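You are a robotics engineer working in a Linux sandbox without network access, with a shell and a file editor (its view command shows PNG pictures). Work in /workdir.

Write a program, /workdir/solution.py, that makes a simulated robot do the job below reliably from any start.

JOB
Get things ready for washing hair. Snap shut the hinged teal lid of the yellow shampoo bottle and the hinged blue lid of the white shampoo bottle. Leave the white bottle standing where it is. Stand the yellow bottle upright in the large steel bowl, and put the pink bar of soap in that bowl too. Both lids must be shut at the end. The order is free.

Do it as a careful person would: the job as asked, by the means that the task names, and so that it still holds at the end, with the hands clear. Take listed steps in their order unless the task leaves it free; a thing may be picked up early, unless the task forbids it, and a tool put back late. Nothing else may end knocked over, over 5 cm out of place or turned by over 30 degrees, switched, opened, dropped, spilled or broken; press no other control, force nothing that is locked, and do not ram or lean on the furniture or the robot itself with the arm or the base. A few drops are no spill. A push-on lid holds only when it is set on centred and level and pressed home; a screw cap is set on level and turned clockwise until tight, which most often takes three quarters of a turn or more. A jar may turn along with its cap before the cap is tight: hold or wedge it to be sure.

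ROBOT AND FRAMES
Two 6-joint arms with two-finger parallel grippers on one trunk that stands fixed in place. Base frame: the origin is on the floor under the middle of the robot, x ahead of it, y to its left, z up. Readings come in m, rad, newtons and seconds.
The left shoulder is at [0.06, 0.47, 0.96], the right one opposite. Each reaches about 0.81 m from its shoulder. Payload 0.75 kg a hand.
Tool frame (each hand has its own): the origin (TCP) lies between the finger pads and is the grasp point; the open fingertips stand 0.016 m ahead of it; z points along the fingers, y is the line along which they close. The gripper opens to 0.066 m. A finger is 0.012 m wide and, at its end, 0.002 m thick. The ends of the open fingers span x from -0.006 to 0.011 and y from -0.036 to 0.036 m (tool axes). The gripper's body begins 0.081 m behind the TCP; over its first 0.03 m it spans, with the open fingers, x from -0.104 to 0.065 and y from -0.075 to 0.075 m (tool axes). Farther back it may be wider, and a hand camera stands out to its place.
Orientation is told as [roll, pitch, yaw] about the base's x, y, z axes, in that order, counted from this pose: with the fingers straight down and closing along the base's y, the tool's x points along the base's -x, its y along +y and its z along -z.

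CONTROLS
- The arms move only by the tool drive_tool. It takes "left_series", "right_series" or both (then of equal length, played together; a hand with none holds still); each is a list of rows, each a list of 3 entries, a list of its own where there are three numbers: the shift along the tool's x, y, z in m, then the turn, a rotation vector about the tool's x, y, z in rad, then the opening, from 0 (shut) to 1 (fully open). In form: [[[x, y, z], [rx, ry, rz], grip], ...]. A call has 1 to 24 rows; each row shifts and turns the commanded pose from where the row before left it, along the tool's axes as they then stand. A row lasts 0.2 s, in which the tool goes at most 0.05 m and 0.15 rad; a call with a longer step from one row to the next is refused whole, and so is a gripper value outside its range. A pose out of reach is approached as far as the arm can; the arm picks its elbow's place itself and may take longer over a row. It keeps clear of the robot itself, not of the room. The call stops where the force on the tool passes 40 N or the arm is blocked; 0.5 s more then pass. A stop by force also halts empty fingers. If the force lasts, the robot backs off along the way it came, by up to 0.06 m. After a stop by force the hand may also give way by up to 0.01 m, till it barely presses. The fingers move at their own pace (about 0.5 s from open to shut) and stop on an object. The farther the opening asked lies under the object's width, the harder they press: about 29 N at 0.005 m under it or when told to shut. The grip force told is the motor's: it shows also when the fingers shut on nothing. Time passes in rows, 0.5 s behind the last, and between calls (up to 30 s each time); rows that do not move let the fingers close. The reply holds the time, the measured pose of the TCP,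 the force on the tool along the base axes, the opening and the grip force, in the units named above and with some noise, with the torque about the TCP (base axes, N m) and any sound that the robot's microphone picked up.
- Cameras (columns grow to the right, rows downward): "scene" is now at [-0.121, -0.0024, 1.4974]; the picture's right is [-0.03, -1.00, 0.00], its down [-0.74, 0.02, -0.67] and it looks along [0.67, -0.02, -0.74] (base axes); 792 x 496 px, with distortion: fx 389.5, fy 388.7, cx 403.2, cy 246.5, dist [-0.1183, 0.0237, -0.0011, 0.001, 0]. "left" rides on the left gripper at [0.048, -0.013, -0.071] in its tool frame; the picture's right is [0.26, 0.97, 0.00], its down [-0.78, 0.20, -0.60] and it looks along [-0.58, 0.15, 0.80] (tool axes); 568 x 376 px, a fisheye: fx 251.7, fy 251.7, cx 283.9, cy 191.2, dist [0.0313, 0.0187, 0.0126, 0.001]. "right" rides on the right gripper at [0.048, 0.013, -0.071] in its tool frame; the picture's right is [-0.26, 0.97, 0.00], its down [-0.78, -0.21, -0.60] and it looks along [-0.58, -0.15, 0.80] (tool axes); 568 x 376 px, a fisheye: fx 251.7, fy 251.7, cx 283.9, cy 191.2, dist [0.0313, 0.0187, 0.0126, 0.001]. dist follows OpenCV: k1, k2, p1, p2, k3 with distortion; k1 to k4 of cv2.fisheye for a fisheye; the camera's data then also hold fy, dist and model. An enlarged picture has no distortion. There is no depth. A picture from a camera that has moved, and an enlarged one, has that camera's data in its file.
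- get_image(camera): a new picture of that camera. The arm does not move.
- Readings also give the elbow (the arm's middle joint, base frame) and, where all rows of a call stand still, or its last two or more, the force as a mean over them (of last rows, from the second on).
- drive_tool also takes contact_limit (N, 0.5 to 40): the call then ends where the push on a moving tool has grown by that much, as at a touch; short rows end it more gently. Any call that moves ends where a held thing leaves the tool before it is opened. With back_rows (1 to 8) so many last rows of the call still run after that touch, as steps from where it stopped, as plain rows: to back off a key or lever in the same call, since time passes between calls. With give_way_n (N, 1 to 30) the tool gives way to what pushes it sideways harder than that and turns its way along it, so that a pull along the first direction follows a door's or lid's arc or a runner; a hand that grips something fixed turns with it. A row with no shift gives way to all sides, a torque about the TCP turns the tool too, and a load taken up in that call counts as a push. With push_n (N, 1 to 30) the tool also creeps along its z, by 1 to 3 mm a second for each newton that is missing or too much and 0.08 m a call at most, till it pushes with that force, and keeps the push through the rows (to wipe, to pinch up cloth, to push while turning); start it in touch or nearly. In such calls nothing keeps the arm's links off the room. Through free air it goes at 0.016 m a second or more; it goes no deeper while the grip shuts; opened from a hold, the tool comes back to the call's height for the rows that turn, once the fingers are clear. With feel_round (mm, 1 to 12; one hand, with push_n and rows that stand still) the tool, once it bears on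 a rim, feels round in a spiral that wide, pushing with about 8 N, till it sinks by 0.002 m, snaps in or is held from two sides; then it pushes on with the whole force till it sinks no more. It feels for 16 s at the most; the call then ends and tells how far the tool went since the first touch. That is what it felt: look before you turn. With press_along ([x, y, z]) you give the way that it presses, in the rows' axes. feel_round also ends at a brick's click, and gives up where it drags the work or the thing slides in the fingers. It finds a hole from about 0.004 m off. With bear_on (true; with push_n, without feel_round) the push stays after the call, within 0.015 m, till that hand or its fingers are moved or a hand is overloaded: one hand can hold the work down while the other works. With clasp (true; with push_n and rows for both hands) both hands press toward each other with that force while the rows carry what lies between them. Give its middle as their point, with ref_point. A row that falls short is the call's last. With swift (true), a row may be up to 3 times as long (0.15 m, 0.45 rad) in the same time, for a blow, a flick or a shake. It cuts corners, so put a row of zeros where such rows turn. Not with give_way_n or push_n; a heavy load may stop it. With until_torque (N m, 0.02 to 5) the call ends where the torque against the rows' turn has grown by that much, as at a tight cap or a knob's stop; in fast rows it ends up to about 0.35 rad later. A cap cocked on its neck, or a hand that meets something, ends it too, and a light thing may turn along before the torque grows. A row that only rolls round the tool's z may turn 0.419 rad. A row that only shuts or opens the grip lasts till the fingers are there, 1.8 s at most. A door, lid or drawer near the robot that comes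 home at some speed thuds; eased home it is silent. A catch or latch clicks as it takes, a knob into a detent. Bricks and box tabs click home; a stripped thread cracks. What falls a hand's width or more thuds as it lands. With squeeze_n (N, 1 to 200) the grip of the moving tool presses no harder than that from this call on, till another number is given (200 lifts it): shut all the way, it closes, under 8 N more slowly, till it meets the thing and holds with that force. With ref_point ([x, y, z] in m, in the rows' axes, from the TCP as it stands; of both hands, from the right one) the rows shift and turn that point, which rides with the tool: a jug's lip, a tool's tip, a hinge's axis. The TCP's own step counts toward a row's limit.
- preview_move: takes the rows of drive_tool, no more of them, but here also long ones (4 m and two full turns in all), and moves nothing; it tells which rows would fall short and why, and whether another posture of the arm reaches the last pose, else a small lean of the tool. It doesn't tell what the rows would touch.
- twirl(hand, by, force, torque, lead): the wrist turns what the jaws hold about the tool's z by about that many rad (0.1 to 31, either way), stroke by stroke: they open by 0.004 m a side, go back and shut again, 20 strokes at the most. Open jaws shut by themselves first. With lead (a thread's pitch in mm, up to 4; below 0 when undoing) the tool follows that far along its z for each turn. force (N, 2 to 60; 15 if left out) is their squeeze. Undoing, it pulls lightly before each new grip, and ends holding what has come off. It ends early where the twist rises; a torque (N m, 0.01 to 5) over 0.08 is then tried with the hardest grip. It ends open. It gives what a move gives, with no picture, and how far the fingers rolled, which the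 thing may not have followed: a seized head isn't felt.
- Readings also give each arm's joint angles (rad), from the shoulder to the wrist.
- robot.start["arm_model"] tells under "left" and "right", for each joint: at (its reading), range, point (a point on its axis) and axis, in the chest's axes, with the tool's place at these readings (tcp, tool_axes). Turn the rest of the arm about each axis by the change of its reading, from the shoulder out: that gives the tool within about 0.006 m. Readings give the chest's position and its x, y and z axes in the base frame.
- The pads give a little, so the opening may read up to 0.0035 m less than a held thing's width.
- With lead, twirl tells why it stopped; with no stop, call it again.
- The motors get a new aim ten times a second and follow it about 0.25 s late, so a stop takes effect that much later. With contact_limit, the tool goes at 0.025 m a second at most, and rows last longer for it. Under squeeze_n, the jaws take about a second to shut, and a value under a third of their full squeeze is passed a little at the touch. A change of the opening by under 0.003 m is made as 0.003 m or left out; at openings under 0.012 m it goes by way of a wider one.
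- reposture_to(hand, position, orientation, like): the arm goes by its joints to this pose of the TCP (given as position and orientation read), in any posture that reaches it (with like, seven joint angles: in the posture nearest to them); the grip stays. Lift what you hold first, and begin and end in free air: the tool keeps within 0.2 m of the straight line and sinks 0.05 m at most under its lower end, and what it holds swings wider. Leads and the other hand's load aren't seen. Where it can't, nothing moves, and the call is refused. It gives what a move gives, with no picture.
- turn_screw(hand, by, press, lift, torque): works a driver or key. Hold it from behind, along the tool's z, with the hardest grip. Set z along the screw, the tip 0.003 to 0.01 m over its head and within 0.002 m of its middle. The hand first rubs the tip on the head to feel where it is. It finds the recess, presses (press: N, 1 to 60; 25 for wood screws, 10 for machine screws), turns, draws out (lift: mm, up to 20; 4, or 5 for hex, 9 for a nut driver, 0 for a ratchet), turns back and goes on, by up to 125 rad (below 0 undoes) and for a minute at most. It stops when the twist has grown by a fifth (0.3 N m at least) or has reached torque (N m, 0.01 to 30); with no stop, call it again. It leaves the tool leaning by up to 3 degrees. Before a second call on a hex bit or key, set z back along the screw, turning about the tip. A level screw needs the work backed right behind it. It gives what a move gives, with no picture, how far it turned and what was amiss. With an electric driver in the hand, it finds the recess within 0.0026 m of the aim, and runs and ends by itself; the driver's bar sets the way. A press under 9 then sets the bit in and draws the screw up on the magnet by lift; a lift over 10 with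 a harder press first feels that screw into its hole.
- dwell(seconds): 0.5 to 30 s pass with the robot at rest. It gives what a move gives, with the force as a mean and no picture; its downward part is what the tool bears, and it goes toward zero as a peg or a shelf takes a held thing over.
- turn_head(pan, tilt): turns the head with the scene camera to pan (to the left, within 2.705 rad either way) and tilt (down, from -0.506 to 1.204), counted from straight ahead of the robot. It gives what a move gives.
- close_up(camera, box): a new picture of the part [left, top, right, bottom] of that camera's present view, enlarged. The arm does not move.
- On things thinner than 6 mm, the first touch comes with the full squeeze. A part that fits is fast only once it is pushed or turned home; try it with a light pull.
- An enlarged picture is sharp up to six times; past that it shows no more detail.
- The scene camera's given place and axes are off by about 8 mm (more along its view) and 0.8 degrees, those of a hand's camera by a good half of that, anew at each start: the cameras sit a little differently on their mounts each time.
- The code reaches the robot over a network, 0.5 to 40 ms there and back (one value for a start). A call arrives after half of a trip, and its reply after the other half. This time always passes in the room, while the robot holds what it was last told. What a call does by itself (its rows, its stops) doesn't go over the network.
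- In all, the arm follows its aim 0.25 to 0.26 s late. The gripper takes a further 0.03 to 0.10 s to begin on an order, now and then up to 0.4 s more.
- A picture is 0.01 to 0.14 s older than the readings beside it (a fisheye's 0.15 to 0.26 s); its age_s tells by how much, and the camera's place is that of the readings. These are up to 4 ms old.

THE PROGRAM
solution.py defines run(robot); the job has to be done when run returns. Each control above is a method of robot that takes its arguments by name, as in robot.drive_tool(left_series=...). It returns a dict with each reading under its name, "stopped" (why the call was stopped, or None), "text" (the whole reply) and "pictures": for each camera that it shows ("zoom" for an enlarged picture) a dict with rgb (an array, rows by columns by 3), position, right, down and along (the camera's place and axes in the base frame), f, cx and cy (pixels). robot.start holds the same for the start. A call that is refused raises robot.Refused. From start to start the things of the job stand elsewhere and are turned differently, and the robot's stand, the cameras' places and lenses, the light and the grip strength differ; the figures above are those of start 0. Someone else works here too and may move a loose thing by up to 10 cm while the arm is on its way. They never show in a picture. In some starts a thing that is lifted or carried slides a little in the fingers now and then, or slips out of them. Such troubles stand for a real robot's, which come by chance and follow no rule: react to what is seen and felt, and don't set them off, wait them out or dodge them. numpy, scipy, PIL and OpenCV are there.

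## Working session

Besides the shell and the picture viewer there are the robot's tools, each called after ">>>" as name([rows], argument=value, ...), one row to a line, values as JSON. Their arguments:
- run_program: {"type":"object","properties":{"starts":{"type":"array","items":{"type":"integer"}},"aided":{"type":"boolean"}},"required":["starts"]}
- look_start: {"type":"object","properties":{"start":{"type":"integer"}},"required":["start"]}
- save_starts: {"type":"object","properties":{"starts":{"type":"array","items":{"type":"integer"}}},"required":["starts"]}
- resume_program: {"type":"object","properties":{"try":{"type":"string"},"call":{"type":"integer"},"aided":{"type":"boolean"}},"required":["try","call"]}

Start 0 reads:
t: 0.0
left_position: [0.2531, 0.1425, 1.195]
left_orientation: [0.011, 0.005, 0.0]
left_force: [-0.6, 1.3, -1.9]
left_torque: [-0.06, -0.01, -0.01]
left_opening: 0.0659
left_grip_force: 0.1
left_joint angles: [1.038, 0.23, 0.0, 0.792, -0.002, 2.131, 1.037]
left_elbow: [0.124, 0.3612, 1.2379]
right_position: [0.3005, -0.4701, 1.1586]
right_orientation: [0.0, 0.007, -0.003]
right_force: [0.2, -0.5, 0.0]
right_torque: [0.02, -0.01, -0.03]
right_opening: 0.0659
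right_grip_force: 0.1
right_joint angles: [-0.002, -0.335, 0.0, 1.583, 0.0, 1.901, 0.002]
right_elbow: [0.0171, -0.4701, 1.2629]
chest position: [0.0, 0.0, 0.9602]
chest axes: [[1.0, 0.0, 0.0], [0.0, 1.0, 0.0], [0.0, 0.0, 1.0]]
head pan, tilt: [-0.028, 0.834]
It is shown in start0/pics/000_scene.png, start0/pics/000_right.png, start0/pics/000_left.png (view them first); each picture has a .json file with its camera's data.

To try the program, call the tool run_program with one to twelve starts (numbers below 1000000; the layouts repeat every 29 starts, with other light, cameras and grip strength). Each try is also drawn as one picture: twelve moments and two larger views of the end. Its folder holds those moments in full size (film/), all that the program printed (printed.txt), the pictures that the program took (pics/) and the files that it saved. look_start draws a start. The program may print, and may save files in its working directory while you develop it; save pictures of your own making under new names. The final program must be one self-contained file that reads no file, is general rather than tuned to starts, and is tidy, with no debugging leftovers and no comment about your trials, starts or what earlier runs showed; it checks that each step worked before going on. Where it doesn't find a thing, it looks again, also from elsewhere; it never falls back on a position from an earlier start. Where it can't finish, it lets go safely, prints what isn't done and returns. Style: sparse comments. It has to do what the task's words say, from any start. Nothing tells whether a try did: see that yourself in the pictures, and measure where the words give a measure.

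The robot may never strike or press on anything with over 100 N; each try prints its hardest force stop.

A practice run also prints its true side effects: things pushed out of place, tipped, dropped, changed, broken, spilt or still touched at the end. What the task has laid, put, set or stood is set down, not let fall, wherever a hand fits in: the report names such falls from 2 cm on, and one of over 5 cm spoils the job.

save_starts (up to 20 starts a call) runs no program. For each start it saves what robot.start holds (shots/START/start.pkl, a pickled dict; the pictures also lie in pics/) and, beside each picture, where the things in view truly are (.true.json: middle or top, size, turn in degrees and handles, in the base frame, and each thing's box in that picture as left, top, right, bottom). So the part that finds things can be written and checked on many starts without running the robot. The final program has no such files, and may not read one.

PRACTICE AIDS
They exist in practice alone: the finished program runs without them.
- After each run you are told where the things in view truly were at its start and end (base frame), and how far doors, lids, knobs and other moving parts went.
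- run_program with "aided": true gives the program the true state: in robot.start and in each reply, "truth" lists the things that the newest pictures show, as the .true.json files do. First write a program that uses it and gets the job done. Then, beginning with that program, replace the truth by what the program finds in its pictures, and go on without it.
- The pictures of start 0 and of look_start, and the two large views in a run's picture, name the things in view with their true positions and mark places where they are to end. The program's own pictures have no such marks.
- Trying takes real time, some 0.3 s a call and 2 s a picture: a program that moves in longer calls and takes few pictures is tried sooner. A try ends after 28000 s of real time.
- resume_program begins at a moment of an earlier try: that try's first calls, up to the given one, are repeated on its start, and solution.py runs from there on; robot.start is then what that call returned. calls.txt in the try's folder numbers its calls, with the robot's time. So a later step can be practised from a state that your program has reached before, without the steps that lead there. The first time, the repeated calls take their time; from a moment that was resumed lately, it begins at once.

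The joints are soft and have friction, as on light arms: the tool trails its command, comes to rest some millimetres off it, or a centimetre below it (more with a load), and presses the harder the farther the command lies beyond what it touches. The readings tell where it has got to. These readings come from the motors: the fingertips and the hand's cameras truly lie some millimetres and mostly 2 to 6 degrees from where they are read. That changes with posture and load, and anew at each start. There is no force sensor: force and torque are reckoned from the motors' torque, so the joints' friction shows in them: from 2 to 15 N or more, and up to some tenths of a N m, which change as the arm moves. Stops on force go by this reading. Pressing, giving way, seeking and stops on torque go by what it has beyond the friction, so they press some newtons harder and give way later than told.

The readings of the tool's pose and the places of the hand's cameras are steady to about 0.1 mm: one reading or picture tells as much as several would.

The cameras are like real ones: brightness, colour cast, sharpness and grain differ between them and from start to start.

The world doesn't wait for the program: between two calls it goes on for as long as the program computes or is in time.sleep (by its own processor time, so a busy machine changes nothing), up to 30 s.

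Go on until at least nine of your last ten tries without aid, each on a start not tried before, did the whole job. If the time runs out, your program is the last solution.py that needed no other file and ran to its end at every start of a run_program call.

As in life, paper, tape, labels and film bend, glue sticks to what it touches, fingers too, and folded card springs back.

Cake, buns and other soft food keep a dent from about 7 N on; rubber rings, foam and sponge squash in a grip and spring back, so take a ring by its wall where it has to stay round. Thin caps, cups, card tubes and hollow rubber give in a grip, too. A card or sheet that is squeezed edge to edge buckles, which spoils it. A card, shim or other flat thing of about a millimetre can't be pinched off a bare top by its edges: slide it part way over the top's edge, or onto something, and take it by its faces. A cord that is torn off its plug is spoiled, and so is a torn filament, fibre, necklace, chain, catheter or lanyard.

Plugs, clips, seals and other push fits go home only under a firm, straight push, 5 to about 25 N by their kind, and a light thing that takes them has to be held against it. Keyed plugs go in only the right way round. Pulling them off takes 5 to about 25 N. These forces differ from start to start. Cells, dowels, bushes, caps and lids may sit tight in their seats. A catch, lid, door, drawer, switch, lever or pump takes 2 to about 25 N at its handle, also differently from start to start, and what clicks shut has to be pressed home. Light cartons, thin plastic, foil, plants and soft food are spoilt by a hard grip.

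```bash
cd /workdir; ls -laR . | head -50; cat start0/pics/*.json; nproc; free -g; python3 -c "import cv2, numpy, scipy; print(cv2.__version__, numpy.__version__, scipy.__version__)"
```

```text
.:
total 16
drwxr-xr-x  4 agent agent 4096 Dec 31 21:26 .
drwxr-xr-x 22 root  root  4096 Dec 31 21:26 ..
drwxr-xr-x  2 agent agent 4096 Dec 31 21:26 pics
drwxr-xr-x  3 agent agent 4096 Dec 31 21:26 start0

./pics:
total 8
drwxr-xr-x 2 agent agent 4096 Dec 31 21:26 .
drwxr-xr-x 4 agent agent 4096 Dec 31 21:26 ..

./start0:
total 12
drwxr-xr-x 3 agent agent 4096 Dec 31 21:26 .
drwxr-xr-x 4 agent agent 4096 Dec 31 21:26 ..
drwxr-xr-x 2 agent agent 4096 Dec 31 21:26 pics

./start0/pics:
total 1048
drwxr-xr-x 2 agent agent   4096 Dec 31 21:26 .
drwxr-xr-x 3 agent agent   4096 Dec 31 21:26 ..
-rw-r--r-- 1 agent agent    272 Jan  1  1970 000_left.json
-rw-r--r-- 1 agent agent 271123 Jan  1  1970 000_left.png
-rw-r--r-- 1 agent agent    272 Jan  1  1970 000_right.json
-rw-r--r-- 1 agent agent 248392 Jan  1  1970 000_right.png
-rw-r--r-- 1 agent agent    277 Jan  1  1970 000_scene.json
-rw-r--r-- 1 agent agent 528246 Jan  1  1970 000_scene.png
{"position": [0.2056, 0.1289, 1.2669], "right": [-0.2552, 0.9668, 0.0115], "down": [0.7776, 0.1982, 0.5967], "along": [0.5746, 0.1612, -0.8023], "f": 251.7, "cx": 283.9, "cy": 191.2, "fy": 251.7, "dist": [0.0313, 0.0187, 0.0126, 0.001], "model": "fisheye", "age_s": 0.194}{"position": [0.2526, -0.4572, 1.2292], "right": [0.26, 0.9656, -0.001], "down": [0.7778, -0.2088, 0.5929], "along": [0.5723, -0.1549, -0.8053], "f": 251.7, "cx": 283.9, "cy": 191.2, "fy": 251.7, "dist": [0.0313, 0.0187, 0.0126, 0.001], "model": "fisheye", "age_s": 0.217}{"position": [-0.121, -0.0024, 1.4974], "right": [-0.0284, -0.9996, 0.0], "down": [-0.7401, 0.021, -0.6721], "along":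 [0.6719, -0.0191, -0.7404], "f": 389.5, "cx": 403.2, "cy": 246.5, "fy": 388.7, "dist": [-0.1183, 0.0237, -0.0011, 0.001, 0], "model": "radial", "age_s": 0.077}2
               total        used        free      shared  buff/cache   available
Mem:               3           0           3           0           0           3
Swap:              0           0           0
4.12.0 2.3.5 1.16.1
```

View /workdir/start0/pics/000_scene.png

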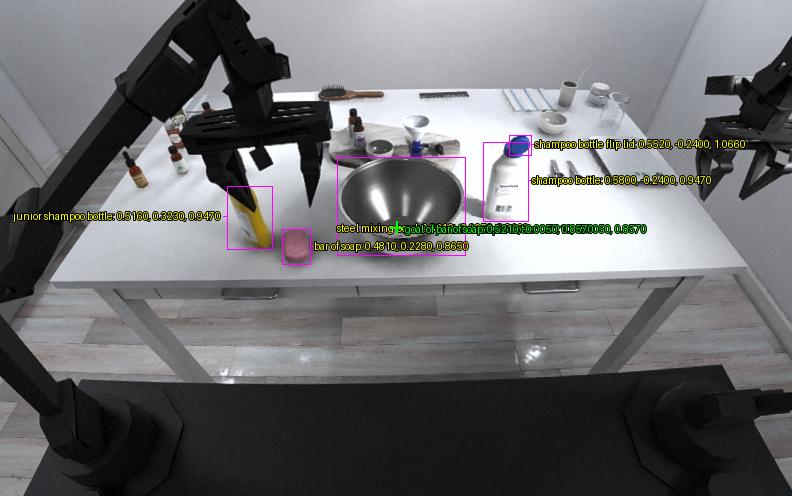

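View /workdir/start0/pics/000_right.png

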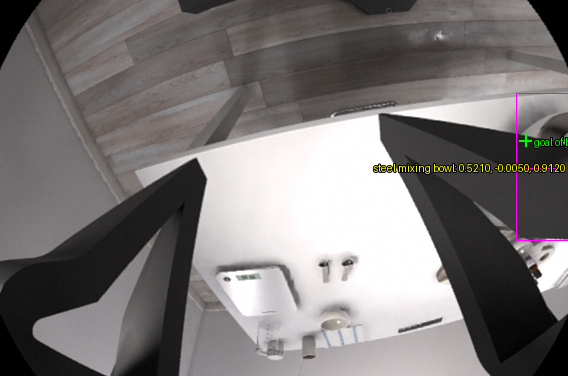

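View /workdir/start0/pics/000_left.png

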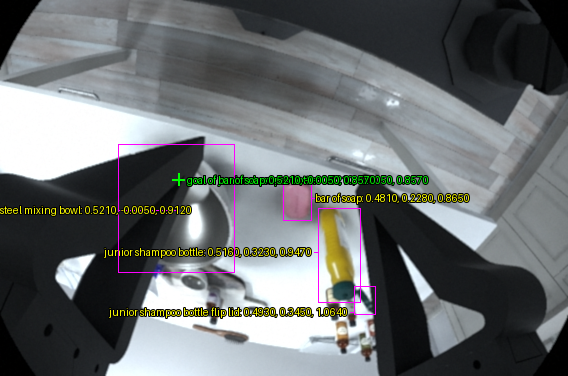

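>>> save_starts(starts=[0,1,2,3,4,5,6,7,8,9,10,11,12,13,14])

```text
shots/0: start.pkl, pics/000_scene.true.json, pics/000_right.true.json, pics/000_left.true.json
shots/1: start.pkl, pics/000_scene.true.json, pics/000_right.true.json, pics/000_left.true.json
shots/2: start.pkl, pics/000_scene.true.json, pics/000_right.true.json, pics/000_left.true.json
shots/3: start.pkl, pics/000_scene.true.json, pics/000_right.true.json, pics/000_left.true.json
shots/4: start.pkl, pics/000_scene.true.json, pics/000_right.true.json, pics/000_left.true.json
shots/5: start.pkl, pics/000_scene.true.json, pics/000_right.true.json, pics/000_left.true.json
shots/6: start.pkl, pics/000_scene.true.json, pics/000_right.true.json, pics/000_left.true.json
shots/7: start.pkl, pics/000_scene.true.json, pics/000_right.true.json, pics/000_left.true.json
shots/8: start.pkl, pics/000_scene.true.json, pics/000_right.true.json, pics/000_left.true.json
shots/9: start.pkl, pics/000_scene.true.json, pics/000_right.true.json, pics/000_left.true.json
shots/10: start.pkl, pics/000_scene.true.json, pics/000_right.true.json, pics/000_left.true.json
shots/11: start.pkl, pics/000_scene.true.json, pics/000_right.true.json, pics/000_left.true.json
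shots/12: start.pkl, pics/000_scene.true.json, pics/000_right.true.json, pics/000_left.true.json
shots/13: start.pkl, pics/000_scene.true.json, pics/000_right.true.json, pics/000_left.true.json
shots/14: start.pkl, pics/000_scene.true.json, pics/000_right.true.json, pics/000_left.true.json
```

```bash
cd /workdir; ls -R shots | head -30; cat shots/0/pics/*scene*.true.json
```

```text
shots:
0
1
10
11
12
13
14
2
3
4
5
6
7
8
9

shots/0:
pics
start.pkl

shots/0/pics:
000_left.json
000_left.png
000_left.true.json
000_right.json
000_right.png
000_right.true.json
000_scene.json
000_scene.png
{"time_s": 0.0, "things": [{"name": "shampoo bottle flip lid", "centre": [0.552, -0.24, 1.066], "handles": [[0.552, -0.24, 1.088]], "moves": "turns", "axis": [0.0, -1.0, 0.0], "pivot": [0.559, -0.24, 1.046], "now": 100.0, "shut_open": [0.0, 150.0], "box": [509, 135, 531, 155]}, {"name": "junior shampoo bottle flip lid", "centre": [0.493, 0.345, 1.064], "handles": [[0.491, 0.348, 1.086]], "moves": "turns", "axis": [-0.7, -0.72, 0.0], "pivot": [0.501, 0.337, 1.046], "now": 110.0, "shut_open": [0.0, 150.0]}, {"name": "junior shampoo bottle", "centre": [0.516, 0.323, 0.947], "size": [0.076, 0.044, 0.195], "yaw": 46.0, "tilt": 0, "foot_top_z": [0.85, 1.045], "box": [227, 186, 272, 249]}, {"name": "steel mixing bowl", "centre": [0.521, -0.005, 0.912], "size": [0.26, 0.256, 0.125], "yaw": 83.0, "tilt": 0, "foot_top_z": [0.85, 0.975], "box": [337, 157, 465, 255]}, {"name": "bar of soap", "centre": [0.481, 0.228, 0.865], "size": [0.087, 0.057, 0.03], "yaw": -165.0, "tilt": 0, "foot_top_z": [0.85, 0.88], "box": [282, 229, 310, 264]}, {"name": "shampoo bottle", "centre": [0.58, -0.24, 0.947], "size": [0.076, 0.044, 0.195], "yaw": 90.0, "tilt": 0, "foot_top_z": [0.85, 1.045], "box": [483, 142, 528,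 221]}]}
```

>>> save_starts(starts=[15,16,17,18,19,20,21,22,23,24,25,26,27,28])

```text
shots/15: start.pkl, pics/000_scene.true.json, pics/000_right.true.json, pics/000_left.true.json
shots/16: start.pkl, pics/000_scene.true.json, pics/000_right.true.json, pics/000_left.true.json
shots/17: start.pkl, pics/000_scene.true.json, pics/000_right.true.json, pics/000_left.true.json
shots/18: start.pkl, pics/000_scene.true.json, pics/000_right.true.json, pics/000_left.true.json
shots/19: start.pkl, pics/000_scene.true.json, pics/000_right.true.json, pics/000_left.true.json
shots/20: start.pkl, pics/000_scene.true.json, pics/000_right.true.json, pics/000_left.true.json
shots/21: start.pkl, pics/000_scene.true.json, pics/000_right.true.json, pics/000_left.true.json
shots/22: start.pkl, pics/000_scene.true.json, pics/000_right.true.json, pics/000_left.true.json
shots/23: start.pkl, pics/000_scene.true.json, pics/000_right.true.json, pics/000_left.true.json
shots/24: start.pkl, pics/000_scene.true.json, pics/000_right.true.json, pics/000_left.true.json
shots/25: start.pkl, pics/000_scene.true.json, pics/000_right.true.json, pics/000_left.true.json
shots/26: start.pkl, pics/000_scene.true.json, pics/000_right.true.json, pics/000_left.true.json
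shots/27: start.pkl, pics/000_scene.true.json, pics/000_right.true.json, pics/000_left.true.json
shots/28: start.pkl, pics/000_scene.true.json, pics/000_right.true.json, pics/000_left.true.json
```

```bash
cd /workdir; cat > summ.py <<'E'
import json,pickle,glob,numpy as np
for s in range(29):
    T={}
    for c in ['scene','left','right']:
        for t in json.load(open(f'shots/{s}/pics/000_{c}.true.json'))['things']:
            T[t['name']]=t
    st=pickle.load(open(f'shots/{s}/start.pkl','rb'))
    print('---',s,st['left_position'],st['right_position'], st['pictures']['scene']['position'])
    for n in sorted(T):
        t=T[n]
        if 'lid' in n: print('   ',n,t['centre'],'piv',t['pivot'],'ax',t['axis'],t['now'],t['handles'])
        else: print('   ',n,t['centre'],t['size'],t['yaw'])
st=pickle.load(open('shots/0/start.pkl','rb'))
for k,v in st.items():
    if k!='pictures': print(k,v)
print({k:(v if k!='rgb' else v.shape) for k,v in st['pictures']['scene'].items()})
E
python3 summ.py
```

```text
--- 0 [0.2531, 0.1425, 1.195] [0.3005, -0.4701, 1.1586] [-0.121  -0.0024  1.4974]
    bar of soap [0.481, 0.228, 0.865] [0.087, 0.057, 0.03] -165.0
    junior shampoo bottle [0.516, 0.323, 0.947] [0.076, 0.044, 0.195] 46.0
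    junior shampoo bottle flip lid [0.493, 0.345, 1.064] piv [0.501, 0.337, 1.046] ax [-0.7, -0.72, 0.0] 110.0 [[0.491, 0.348, 1.086]]
    shampoo bottle [0.58, -0.24, 0.947] [0.076, 0.044, 0.195] 90.0
    shampoo bottle flip lid [0.552, -0.24, 1.066] piv [0.559, -0.24, 1.046] ax [0.0, -1.0, 0.0] 100.0 [[0.552, -0.24, 1.088]]
    steel mixing bowl [0.521, -0.005, 0.912] [0.26, 0.256, 0.125] 83.0
--- 1 [0.2583, 0.1314, 1.1951] [0.2582, -0.6538, 1.1871] [-0.1166 -0.0026  1.5047]
    bar of soap [0.463, 0.258, 0.865] [0.087, 0.057, 0.03] -57.0
    junior shampoo bottle [0.55, 0.191, 0.947] [0.076, 0.044, 0.195] 82.0
    junior shampoo bottle flip lid [0.519, 0.195, 1.064] piv [0.53, 0.194, 1.046] ax [-0.14, -0.99, 0.0] 110.0 [[0.515, 0.196, 1.086]]
    shampoo bottle flip lid [0.552, -0.29, 1.066] piv [0.559, -0.29, 1.046] ax [0.0, -1.0, 0.0] 100.0 [[0.552, -0.29, 1.088]]
    steel mixing bowl [0.517, -0.073, 0.912] [0.26, 0.256, 0.125] -101.0
--- 2 [0.3002, 0.4708, 1.1581] [0.3004, -0.47, 1.1582] [-1.1950e-01 -9.0000e-04  1.4997e+00]
    bar of soap [0.358, 0.247, 0.865] [0.087, 0.057, 0.03] -94.0
    bottle cap [0.675, 0.39, 0.94] [0.023, 0.022, 0.014] -72.0
    junior shampoo bottle [0.527, 0.245, 0.947] [0.076, 0.044, 0.195] -76.0
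    junior shampoo bottle flip lid [0.558, 0.253, 1.064] piv [0.547, 0.25, 1.046] ax [-0.25, 0.97, 0.0] 110.0 [[0.561, 0.254, 1.086]]Traceback (most recent call last):
  File "/workdir/summ.py", line 12, in <module>
    else: print('   ',n,t['centre'],t['size'],t['yaw'])
                                    ~^^^^^^^^
KeyError: 'size'
```

```bash
cd /workdir; cat > summ.py <<'E'
import json,pickle,glob,numpy as np
for s in range(29):
    T={}
    for c in ['scene','left','right']:
        for t in json.load(open(f'shots/{s}/pics/000_{c}.true.json'))['things']:
            T[t['name']]=t
    st=pickle.load(open(f'shots/{s}/start.pkl','rb'))
    out=f'{s:2d} '
    def g(n,k):
        t=T.get(n)
        if t is None: return k+' -  '
        if 'lid' in n: return f"{k} {t['pivot'][:2]} {t['now']:.0f} "
        return f"{k} {t['centre'][:2]} {t.get('yaw')} "
    print(out+g('bar of soap','S')+g('junior shampoo bottle','Y')+g('junior shampoo bottle flip lid','Yl')+g('shampoo bottle','W')+g('shampoo bottle flip lid','Wl')+g('steel mixing bowl','B'), T['steel mixing bowl']['foot_top_z'], [n for n in T if n not in ('bar of soap','junior shampoo bottle','junior shampoo bottle flip lid','shampoo bottle','shampoo bottle flip lid','steel mixing bowl')])
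st=pickle.load(open('shots/0/start.pkl','rb'))
for k,v in st.items():
    if k!='pictures': print(k,v)
print({k:(v if k!='rgb' else v.shape) for k,v in st['pictures']['scene'].items()})
E
python3 summ.py
python3 - <<'E'
import pickle,numpy as np
from PIL import Image
for k in range(3):
    ims=[pickle.load(open(f'/workdir/shots/{s}/start.pkl','rb'))['pictures']['scene']['rgb'] for s in range(1+k*9,10+k*9)]
    ims=[i[20:320,60:740] for i in ims]
    Image.fromarray(np.vstack([np.hstack(ims[r*3:r*3+3]) for r in range(3)])).save(f'/workdir/pics/m{k}.png')
E
```

```text
 0 S [0.481, 0.228] -165.0 Y [0.516, 0.323] 46.0 Yl [0.501, 0.337] 110 W [0.58, -0.24] 90.0 Wl [0.559, -0.24] 100 B [0.521, -0.005] 83.0  [0.85, 0.975] []
 1 S [0.463, 0.258] -57.0 Y [0.55, 0.191] 82.0 Yl [0.53, 0.194] 110 W -  Wl [0.559, -0.29] 100 B [0.517, -0.073] -101.0  [0.85, 0.975] []
 2 S [0.358, 0.247] -94.0 Y [0.527, 0.245] -76.0 Yl [0.547, 0.25] 110 W [0.48, -0.29] 90.0 Wl [0.459, -0.29] 100 B [0.422, -0.066] 176.0  [0.85, 0.975] ['bottle cap', 'left bulb wall of the serum bottle', 'right bulb wall of the serum bottle']
 3 S [0.488, 0.311] -22.0 Y [0.607, 0.341] 98.0 Yl [0.587, 0.338] 110 W [0.58, -0.24] 90.0 Wl [0.559, -0.24] 100 B [0.504, -0.04] -82.0  [0.85, 0.975] []
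 4 S [0.443, 0.101] -104.0 Y [0.62, 0.213] -22.0 Yl [0.628, 0.232] 110 W -  Wl [0.559, -0.29] 100 B [0.535, -0.093] 90.0  [0.85, 0.975] []
 5 S [0.286, 0.067] -48.0 Y [0.498, 0.106] -73.0 Yl [0.518, 0.112] 110 W [0.43, -0.44] 90.0 Wl [0.409, -0.44] 100 B [0.374, -0.197] -106.0  [0.85, 0.975] ['funnel', 'right bulb wall of the serum bottle', 'left bulb wall of the serum bottle', 'dropper', 'cobalt dropper bottle', 'hair oil bottle', 'bottle cap']
 6 S [0.442, 0.216] -52.0 Y [0.561, 0.304] -35.0 Yl [0.573, 0.321] 110 W [0.58, -0.24] 90.0 Wl [0.559, -0.24] 100 B [0.53, -0.009] -3.0  [0.85, 0.975] []
 7 S [0.394, 0.326] 16.0 Y [0.525, 0.322] 26.0 Yl [0.516, 0.34] 110 W [0.53, -0.19] 90.0 Wl [0.509, -0.19] 100 B [0.494, 0.036] 91.0  [0.85, 0.975] []
 8 S [0.425, 0.391] -58.0 Y [0.608, 0.267] 59.0 Yl [0.59, 0.278] 110 W [0.53, -0.19] 90.0 Wl [0.509, -0.19] 100 B [0.52, 0.05] -90.0  [0.85, 0.975] []
 9 S [0.478, 0.181] -175.0 Y [0.629, 0.32] 127.0 Yl [0.613, 0.308] 110 W [0.58, -0.24] 90.0 Wl [0.559, -0.24] 100 B [0.522, -0.029] 95.0  [0.85, 0.975] []
10 S [0.435, 0.21] 139.0 Y [0.549, 0.223] 106.0 Yl [0.529, 0.217] 110 W [0.53, -0.29] 90.0 Wl [0.509, -0.29] 100 B [0.474, -0.059] 79.0  [0.85, 0.975] []
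11 S [0.355, 0.167] 151.0 Y [0.515, 0.312] 138.0 Yl [0.501, 0.297] 110 W [0.48, -0.29] 90.0 Wl [0.459, -0.29] 100 B [0.465, -0.07] 93.0  [0.85, 0.975] []
12 S [0.525, 0.178] 102.0 Y [0.519, 0.324] -87.0 Yl [0.539, 0.325] 110 W [0.53, -0.24] 90.0 Wl [0.509, -0.24] 100 B [0.456, -0.056] 180.0  [0.85, 0.975] []
13 S [0.463, 0.213] -130.0 Y [0.577, 0.287] 104.0 Yl [0.557, 0.282] 110 W [0.58, -0.29] 90.0 Wl [0.559, -0.29] 100 B [0.511, -0.101] -86.0  [0.85, 0.975] []
14 S [0.531, 0.23] -166.0 Y [0.557, 0.375] 44.0 Yl [0.543, 0.39] 110 W [0.53, -0.24] 90.0 Wl [0.509, -0.24] 100 B [0.52, 0.0] -90.0  [0.85, 0.975] []
15 S [0.434, 0.206] -119.0 Y [0.575, 0.189] 128.0 Yl [0.559, 0.176] 110 W [0.53, -0.24] 90.0 Wl [0.509, -0.24] 100 B [0.52, 0.0] -90.0  [0.85, 0.975] []
16 S [0.349, 0.168] -110.0 Y [0.548, 0.286] 74.0 Yl [0.528, 0.292] 110 W [0.48, -0.29] 90.0 Wl [0.459, -0.29] 100 B [0.42, -0.079] -176.0  [0.85, 0.975] ['bottle cap', 'left bulb wall of the serum bottle']
17 S [0.454, 0.273] 135.0 Y [0.573, 0.228] 114.0 Yl [0.554, 0.22] 110 W -  Wl [0.559, -0.19] 100 B [0.534, 0.034] -176.0  [0.85, 0.975] []
18 S [0.487, 0.325] -114.0 Y [0.634, 0.277] 5.0 Yl [0.632, 0.297] 110 W -  Wl [0.609, -0.24] 100 B [0.602, -0.018] 3.0  [0.85, 0.975] []
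19 S [0.433, 0.309] 114.0 Y [0.529, 0.285] 116.0 Yl [0.511, 0.276] 110 W -  Wl [0.559, -0.19] 100 B [0.536, 0.058] -177.0  [0.85, 0.975] []
20 S [0.334, 0.144] -100.0 Y [0.402, 0.265] -95.0 Yl [0.422, 0.263] 110 W [0.43, -0.34] 90.0 Wl [0.409, -0.34] 100 B [0.357, -0.122] -86.0  [0.85, 0.975] ['left bulb wall of the serum bottle', 'right bulb wall of the serum bottle', 'funnel', 'bottle cap', 'dropper', 'hair oil bottle']
21 S [0.449, 0.125] 3.0 Y [0.613, 0.22] 23.0 Yl [0.605, 0.239] 110 W [0.58, -0.29] 90.0 Wl [0.559, -0.29] 100 B [0.57, -0.05] -90.0  [0.85, 0.975] []
22 S [0.49, 0.145] -112.0 Y [0.568, 0.26] 135.0 Yl [0.554, 0.245] 110 W [0.63, -0.34] 90.0 Wl [0.609, -0.34] 100 B [0.561, -0.099] -14.0  [0.85, 0.975] []
23 S [0.385, 0.291] -125.0 Y [0.505, 0.225] -108.0 Yl [0.525, 0.219] 110 W [0.53, -0.24] 90.0 Wl [0.509, -0.24] 100 B [0.472, -0.011] 160.0  [0.85, 0.975] []
24 S [0.447, 0.203] -84.0 Y [0.422, 0.316] -6.0 Yl [0.424, 0.336] 110 W [0.53, -0.24] 90.0 Wl [0.509, -0.24] 100 B [0.504, -0.022] 87.0  [0.85, 0.975] []
25 S [0.503, 0.225] 91.0 Y [0.646, 0.291] -29.0 Yl [0.656, 0.309] 110 W [0.58, -0.29] 90.0 Wl [0.559, -0.29] 100 B [0.54, -0.048] 168.0  [0.85, 0.975] []
26 S [0.466, 0.228] 155.0 Y [0.489, 0.331] 122.0 Yl [0.472, 0.32] 110 W [0.53, -0.24] 90.0 Wl [0.509, -0.24] 100 B [0.476, 0.009] -179.0  [0.85, 0.975] []
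27 S [0.489, 0.254] -139.0 Y [0.622, 0.276] 132.0 Yl [0.607, 0.262] 110 W [0.58, -0.29] 90.0 Wl [0.559, -0.29] 100 B [0.515, -0.057] 88.0  [0.85, 0.975] []
28 S [0.565, 0.174] -141.0 Y [0.611, 0.288] 70.0 Yl [0.592, 0.295] 110 W [0.58, -0.29] 90.0 Wl [0.559, -0.29] 100 B [0.555, -0.069] 177.0  [0.85, 0.975] []
stopped None
text t: 0.0
left_position: [0.2531, 0.1425, 1.195]
left_orientation: [0.011, 0.005, 0.0]
left_force: [-0.6, 1.3, -1.9]
left_torque: [-0.06, -0.01, -0.01]
left_opening: 0.0659
left_grip_force: 0.1
left_joint angles: [1.038, 0.23, 0.0, 0.792, -0.002, 2.131, 1.037]
left_elbow: [0.124, 0.3612, 1.2379]
right_position: [0.3005, -0.4701, 1.1586]
right_orientation: [0.0, 0.007, -0.003]
right_force: [0.2, -0.5, 0.0]
right_torque: [0.02, -0.01, -0.03]
right_opening: 0.0659
right_grip_force: 0.1
right_joint angles: [-0.002, -0.335, 0.0, 1.583, 0.0, 1.901, 0.002]
right_elbow: [0.0171, -0.4701, 1.2629]
chest position: [0.0, 0.0, 0.9602]
chest axes: [[1.0, 0.0, 0.0], [0.0, 1.0, 0.0], [0.0, 0.0, 1.0]]
head pan, tilt: [-0.028, 0.834]
t 0.0
left_position [0.2531, 0.1425, 1.195]
left_orientation [0.011, 0.005, 0.0]
left_force [-0.6, 1.3, -1.9]
left_torque [-0.06, -0.01, -0.01]
left_opening 0.0659
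left_grip_force 0.1
left_joint angles [1.038, 0.23, 0.0, 0.792, -0.002, 2.131, 1.037]
left_elbow [0.124, 0.3612, 1.2379]
right_position [0.3005, -0.4701, 1.1586]
right_orientation [0.0, 0.007, -0.003]
right_force [0.2, -0.5, 0.0]
right_torque [0.02, -0.01, -0.03]
right_opening 0.0659
right_grip_force 0.1
right_joint angles [-0.002, -0.335, 0.0, 1.583, 0.0, 1.901, 0.002]
right_elbow [0.0171, -0.4701, 1.2629]
chest position [0.0, 0.0, 0.9602]
chest axes [[1.0, 0.0, 0.0], [0.0, 1.0, 0.0], [0.0, 0.0, 1.0]]
head pan, tilt [-0.028, 0.834]
arm_model {'left': {'at': [1.03865, 0.23021, 0.00017, 0.79255, -0.00105, 2.1307, 1.03655], 'range': [[-3.05433, 3.05433], [-1.81514, 1.22173], [0.0, 0.0], [0.03491, 3.10669], [-3.05433, 3.05433], [-1.8326, 2.19911], [-3.05433, 3.05433]], 'point': [[0.06, 0.47, -0.048], [0.06, 0.47, 0.0], [0.06, 0.47, 0.0], [0.1242, 0.361, 0.2785], [0.2108, 0.2139, 0.3827], [0.2541, 0.1404, 0.4348], [0.2535, 0.1415, 0.3301]], 'axis': [[0.0, 0.0, -1.0], [0.8617, 0.5074, 0.0], [0.0, 0.0, 0.0], [0.8617, 0.5074, 0.0], [-0.4331, 0.7355, -0.521], [0.8614, 0.5079, 0.0009], [0.0052, -0.0106, 0.9999]], 'slides': [False, False, False, False, False, False, False], 'tcp': [0.2531, 0.1425, 0.2351], 'tool_axes': [[-1.0, 0.0008, 0.0044], [0.0008, 0.9999, 0.0106], [-0.0044, 0.0106, -0.9999]]}, 'right': {'at': [-0.0014, -0.3358, 0.0, 1.58301, 0.00035, 1.90154, 0.00209], 'range': [[-3.05433, 3.05433], [-1.81514, 1.22173], [0.0, 0.0], [0.03491, 3.10669], [-3.05433, 3.05433], [-1.8326, 2.19911], [-3.05433, 3.05433]], 'point': [[0.06, -0.47, -0.0481], [0.06, -0.47, 0.0], [0.06, -0.47, 0.0], [0.0174, -0.4699, 0.3029], [0.207, -0.4702, 0.3664], [0.3018, -0.4703, 0.3982], [0.3011, -0.4703, 0.2935]], 'axis': [[0.0, 0.0, 1.0], [0.0014, 1.0, 0.0], [0.0, 0.0, 0.0], [0.0014, 1.0, 0.0], [0.9481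, -0.0013, 0.3178], [0.0013, 1.0, 0.0003], [-0.0072, 0.0003, -1.0]], 'slides': [False, False, False, False, False, False, False], 'tcp': [0.3005, -0.4703, 0.1985], 'tool_axes': [[-1.0, 0.0042, 0.0064], [0.0042, 1.0, 0.0003], [-0.0064, 0.0003, -1.0]]}}
{'position': array([-0.121 , -0.0024,  1.4974]), 'right': array([-0.0284, -0.9996,  0.    ]), 'down': array([-0.7401,  0.021 , -0.6721]), 'along': array([ 0.6719, -0.0191, -0.7404]), 'f': 389.5, 'cx': 403.2, 'cy': 246.5, 'fy': 388.7, 'dist': array([-0.1183,  0.0237, -0.0011,  0.001 ,  0.    ]), 'model': 'radial', 'age_s': 0.077, 'rgb': (496, 792, 3)}
```

View /workdir/pics/m0.png

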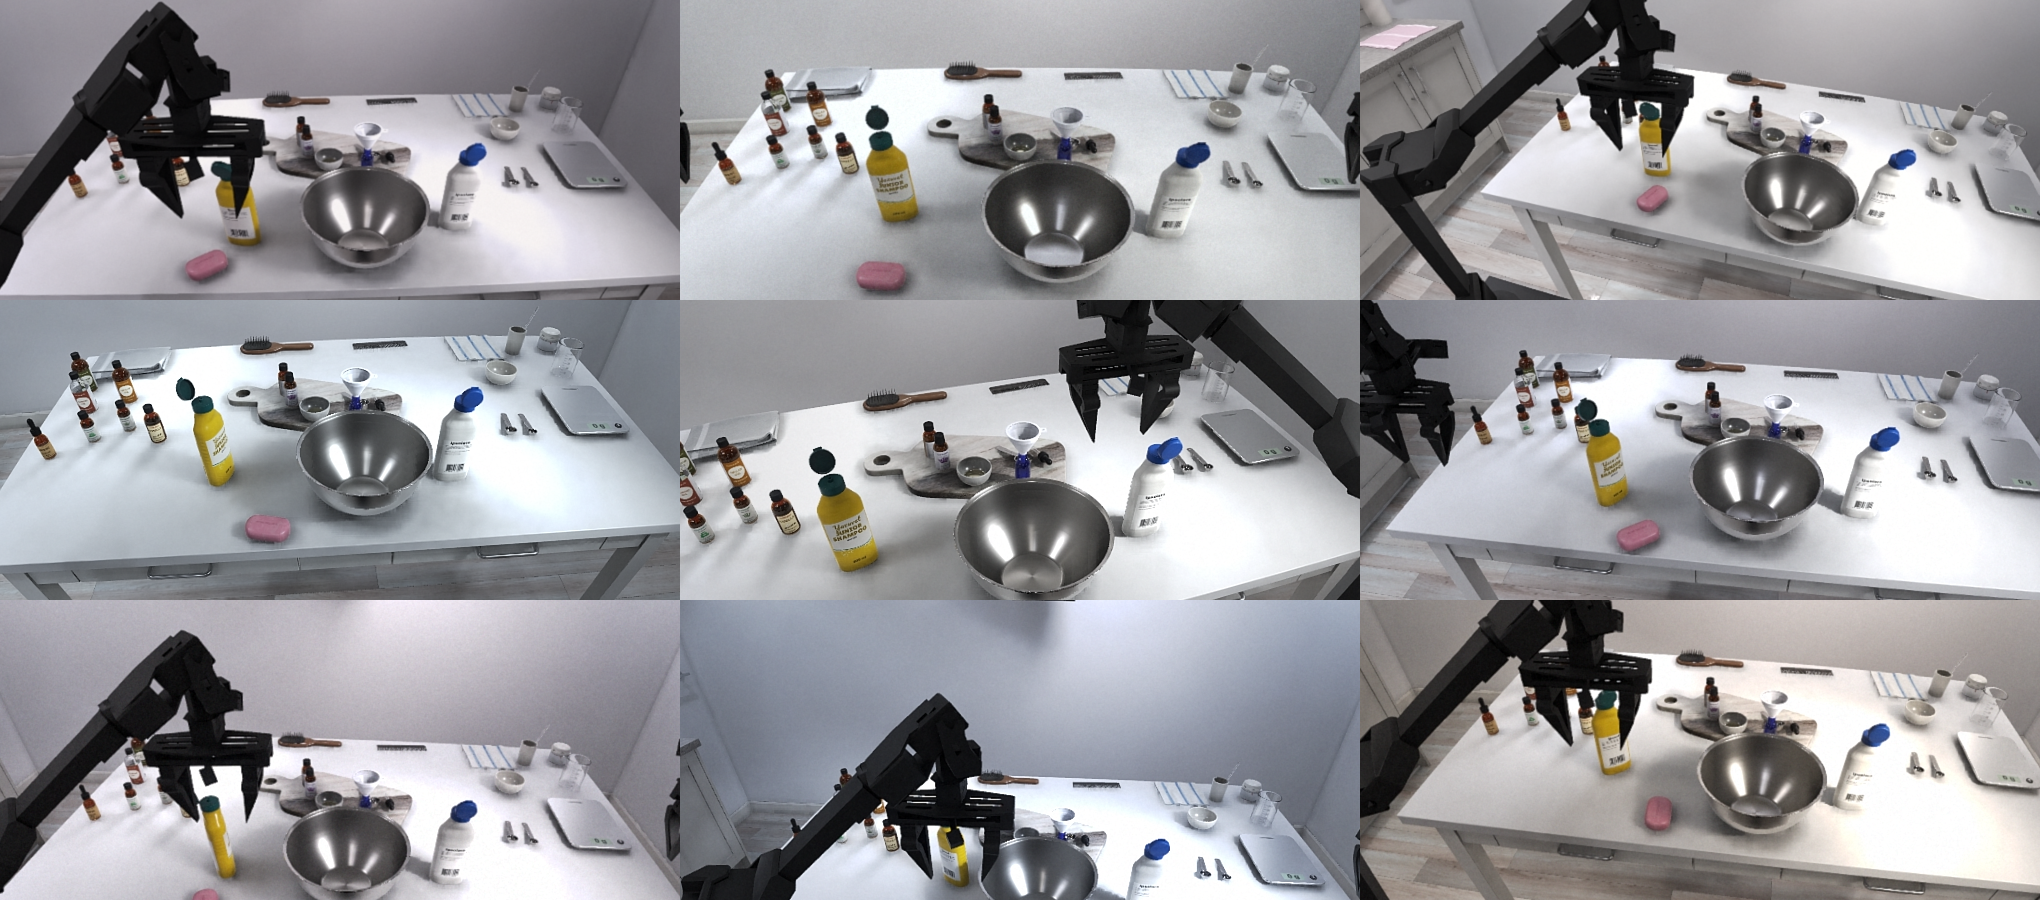

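View /workdir/pics/m1.png

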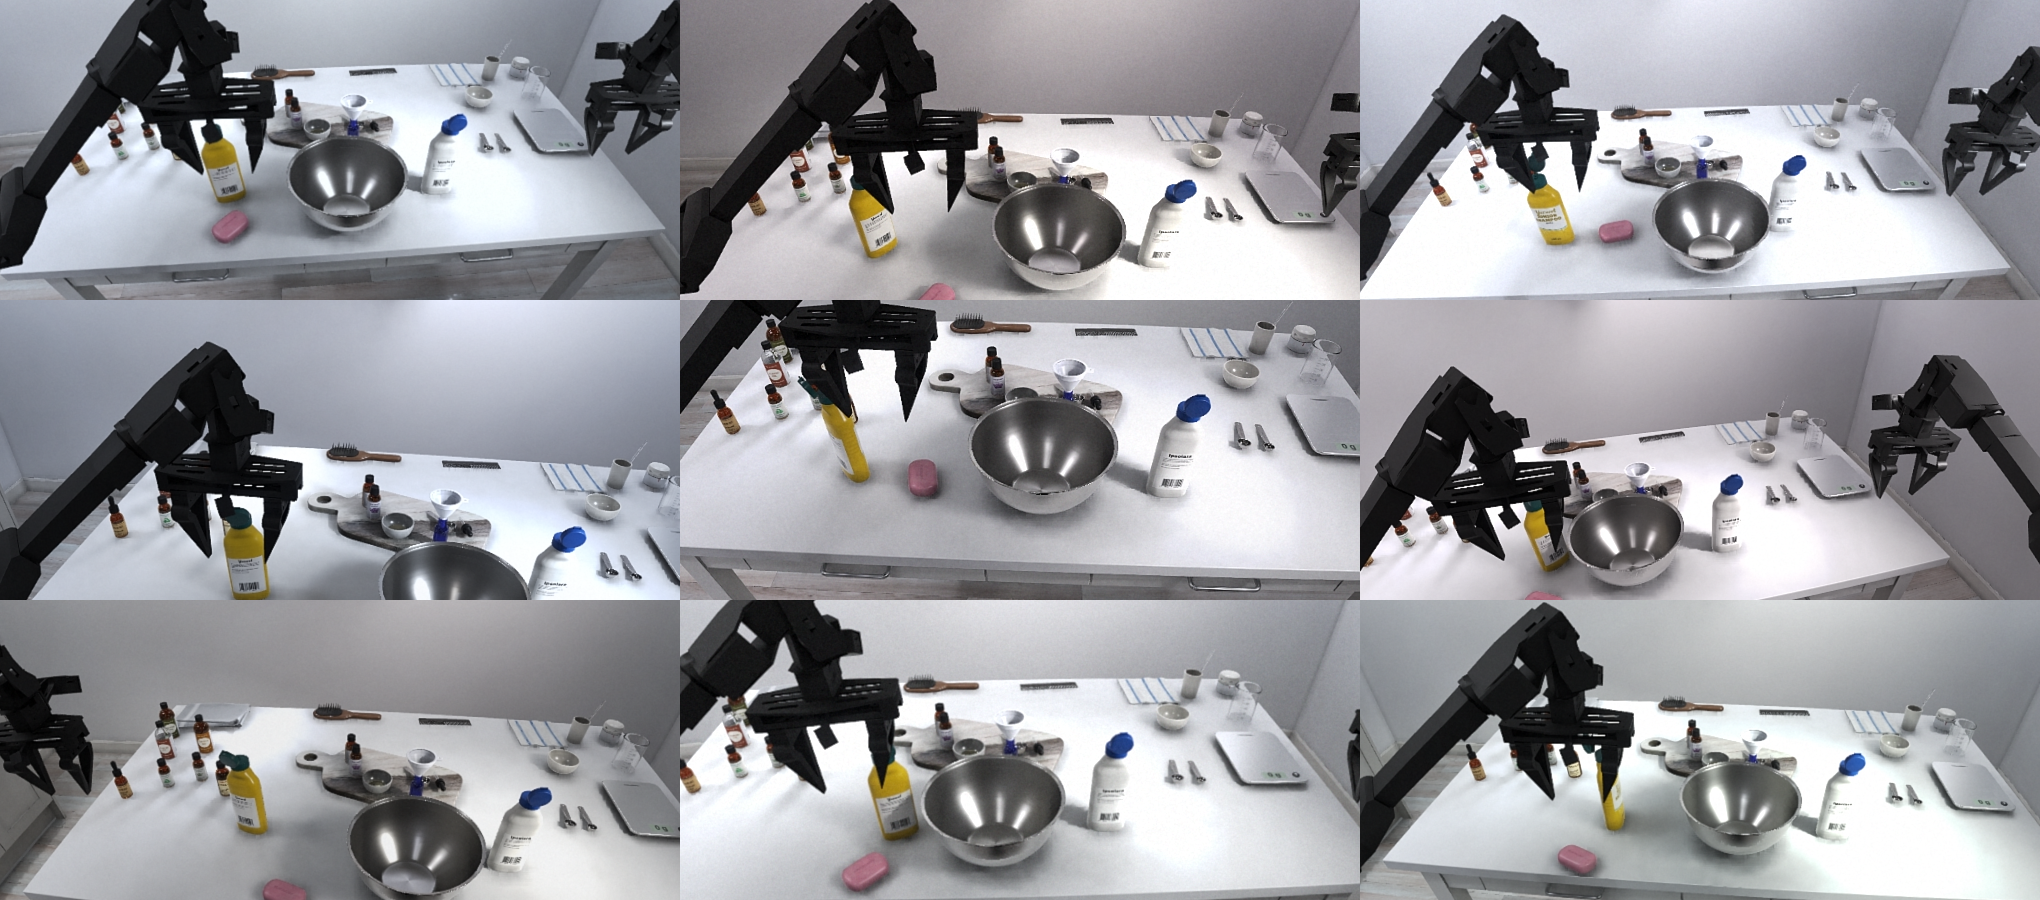

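View /workdir/pics/m2.png

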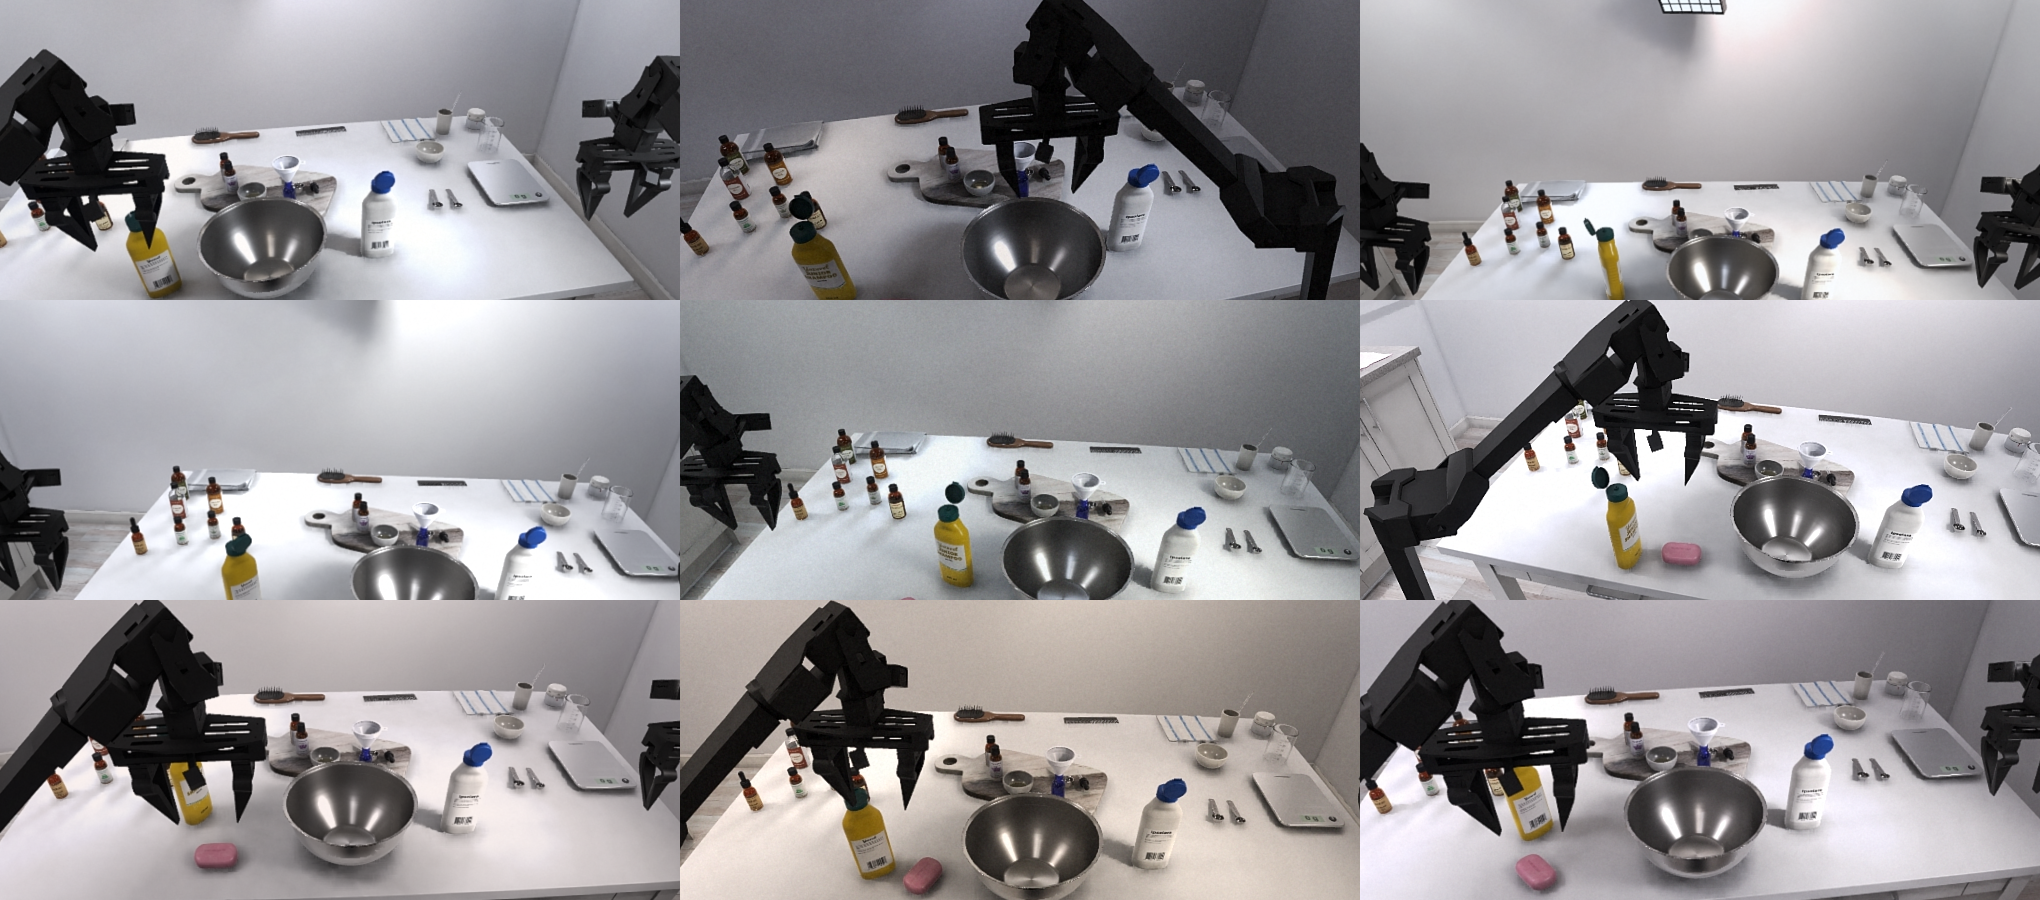

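```bash
mkdir -p /workdir/dev && cd /workdir && cat > dev/lib0.py <<'E'
import numpy as np, cv2, pickle
from scipy.spatial.transform import Rotation as Rot
np.set_printoptions(precision=4, suppress=True, linewidth=160)
R0 = np.diag([-1., 1., -1.])
def rpy2R(o): return Rot.from_euler('xyz', o).as_matrix() @ R0
def R2rpy(R): return Rot.from_matrix(R @ R0).as_euler('xyz')
def unit(v):
    v = np.asarray(v, float); return v / np.linalg.norm(v)
def toolR(az, tilt, roll=0.):
    return Rot.from_euler('z', az).as_matrix() @ Rot.from_euler('y', -tilt).as_matrix() @ R0 @ Rot.from_euler('z', roll).as_matrix()
SH = {'left': np.array([.06, .47, .96]), 'right': np.array([.06, -.47, .96])}
class Arm:
    def __init__(s, robot, side):
        s.r, s.side = robot, side
        s.take(robot.start); s.cp, s.cR = s.p.copy(), s.R.copy(); s.grip = 1.
    def take(s, rep):
        s.rep = rep
        s.p = np.array(rep[s.side + '_position']); s.R = rpy2R(rep[s.side + '_orientation'])
        s.f = np.array(rep[s.side + '_force']); s.open = rep[s.side + '_opening']
    def rows(s, way, step=.04, turn=.13):
        rows = []; p, R = s.cp, s.cR
        for q, Q in way:
            rv = Rot.from_matrix(R.T @ Q).as_rotvec()
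            n = max(1, int(np.ceil(max(np.linalg.norm(q - p) / step, np.linalg.norm(rv) / turn))))
            d = (q - p) / n
            for i in range(n):
                rows.append([(R.T @ d).tolist(), (rv / n).tolist(), s.grip])
                R = R @ Rot.from_rotvec(rv / n).as_matrix()
            p = q
        return rows
    def go(s, p, R=None, step=.04, turn=.13, **kw):
        return s.path([(np.array(p, float), s.cR if R is None else R)], step, turn, **kw)
    def path(s, way, step=.04, turn=.13, **kw):
        rows = s.rows(way, step, turn)
        for i in range(0, len(rows), 24):
            rep = s.r.drive_tool(**{s.side + '_series': rows[i:i + 24]}, **kw)
            s.take(rep)
            if rep['stopped']: break
        s.cp, s.cR = way[-1]
        s.log()
        return rep
    def setgrip(s, g, n=3, **kw):
        s.grip = g
        rep = s.r.drive_tool(**{s.side + '_series': [[[0, 0, 0], [0, 0, 0], g]] * n}, **kw); s.take(rep); s.log(); return rep
    def log(s):
        rep = s.rep
        print(s.side, 't', rep['t'], 'cmd', s.cp, 'err mm', np.round((s.p - s.cp) * 1e3, 1), 'rot deg', np.round(np.degrees(Rot.from_matrix(s.R @ s.cR.T).as_rotvec()), 1), 'F', s.f, 'open', s.open, rep['stopped'])
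def truth(rep):
    t = rep.get('truth')
    if isinstance(t, dict): t = t.get('things', t)
    return {x['name']: x for x in t} if t else {}
E
cat > dev/e1.py <<'E'
def run(robot):
    L, R = Arm(robot, 'left'), Arm(robot, 'right')
    print(robot.start.get('truth'))
    rep = L.go([.27, .52, 1.2], toolR(0, 0)); print(rep['text']); print(rep.keys(), rep['pictures'].keys())
    R.go([.27, -.52, 1.2], toolR(0, 0))
    L.setgrip(0); L.setgrip(1)
    rep = robot.turn_head(pan=0, tilt=.75); print(rep['text'], rep['pictures'].keys())
    rep = robot.get_image(camera='scene'); print(rep['text'])
    T = truth(rep)
    for n, t in T.items():
        print(t)
        if 'box' in t:
            b = t['box']; c = [(b[0]+b[2])/2, (b[1]+b[3])/2]; h = max(b[2]-b[0], b[3]-b[1]) * .65
            z = robot.close_up(camera='scene', box=[int(c[0]-h), int(c[1]-h), int(c[0]+h), int(c[1]+h)])
            print(z['text'], {k: (v if k != 'rgb' else v.shape) for k, v in z['pictures']['zoom'].items()})
    for A, n in ((L, 'junior shampoo bottle'), (R, 'shampoo bottle')):
        c = np.array(T[n]['centre']); c[2] = 1.05
        d = c - SH[A.side]; az = np.arctan2(d[1], d[0]); u = np.array([np.cos(az), np.sin(az), 0])
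        for tilt in (.8, 1.2):
            Q = toolR(az, tilt)
            rep = A.go(c - Q[:, 2] * .09 + [0, 0, .03], Q)
            robot.get_image(camera=A.side)
    robot.get_image(camera='scene')
E
cat dev/lib0.py dev/e1.py > solution.py
```

```text
(no output)
```

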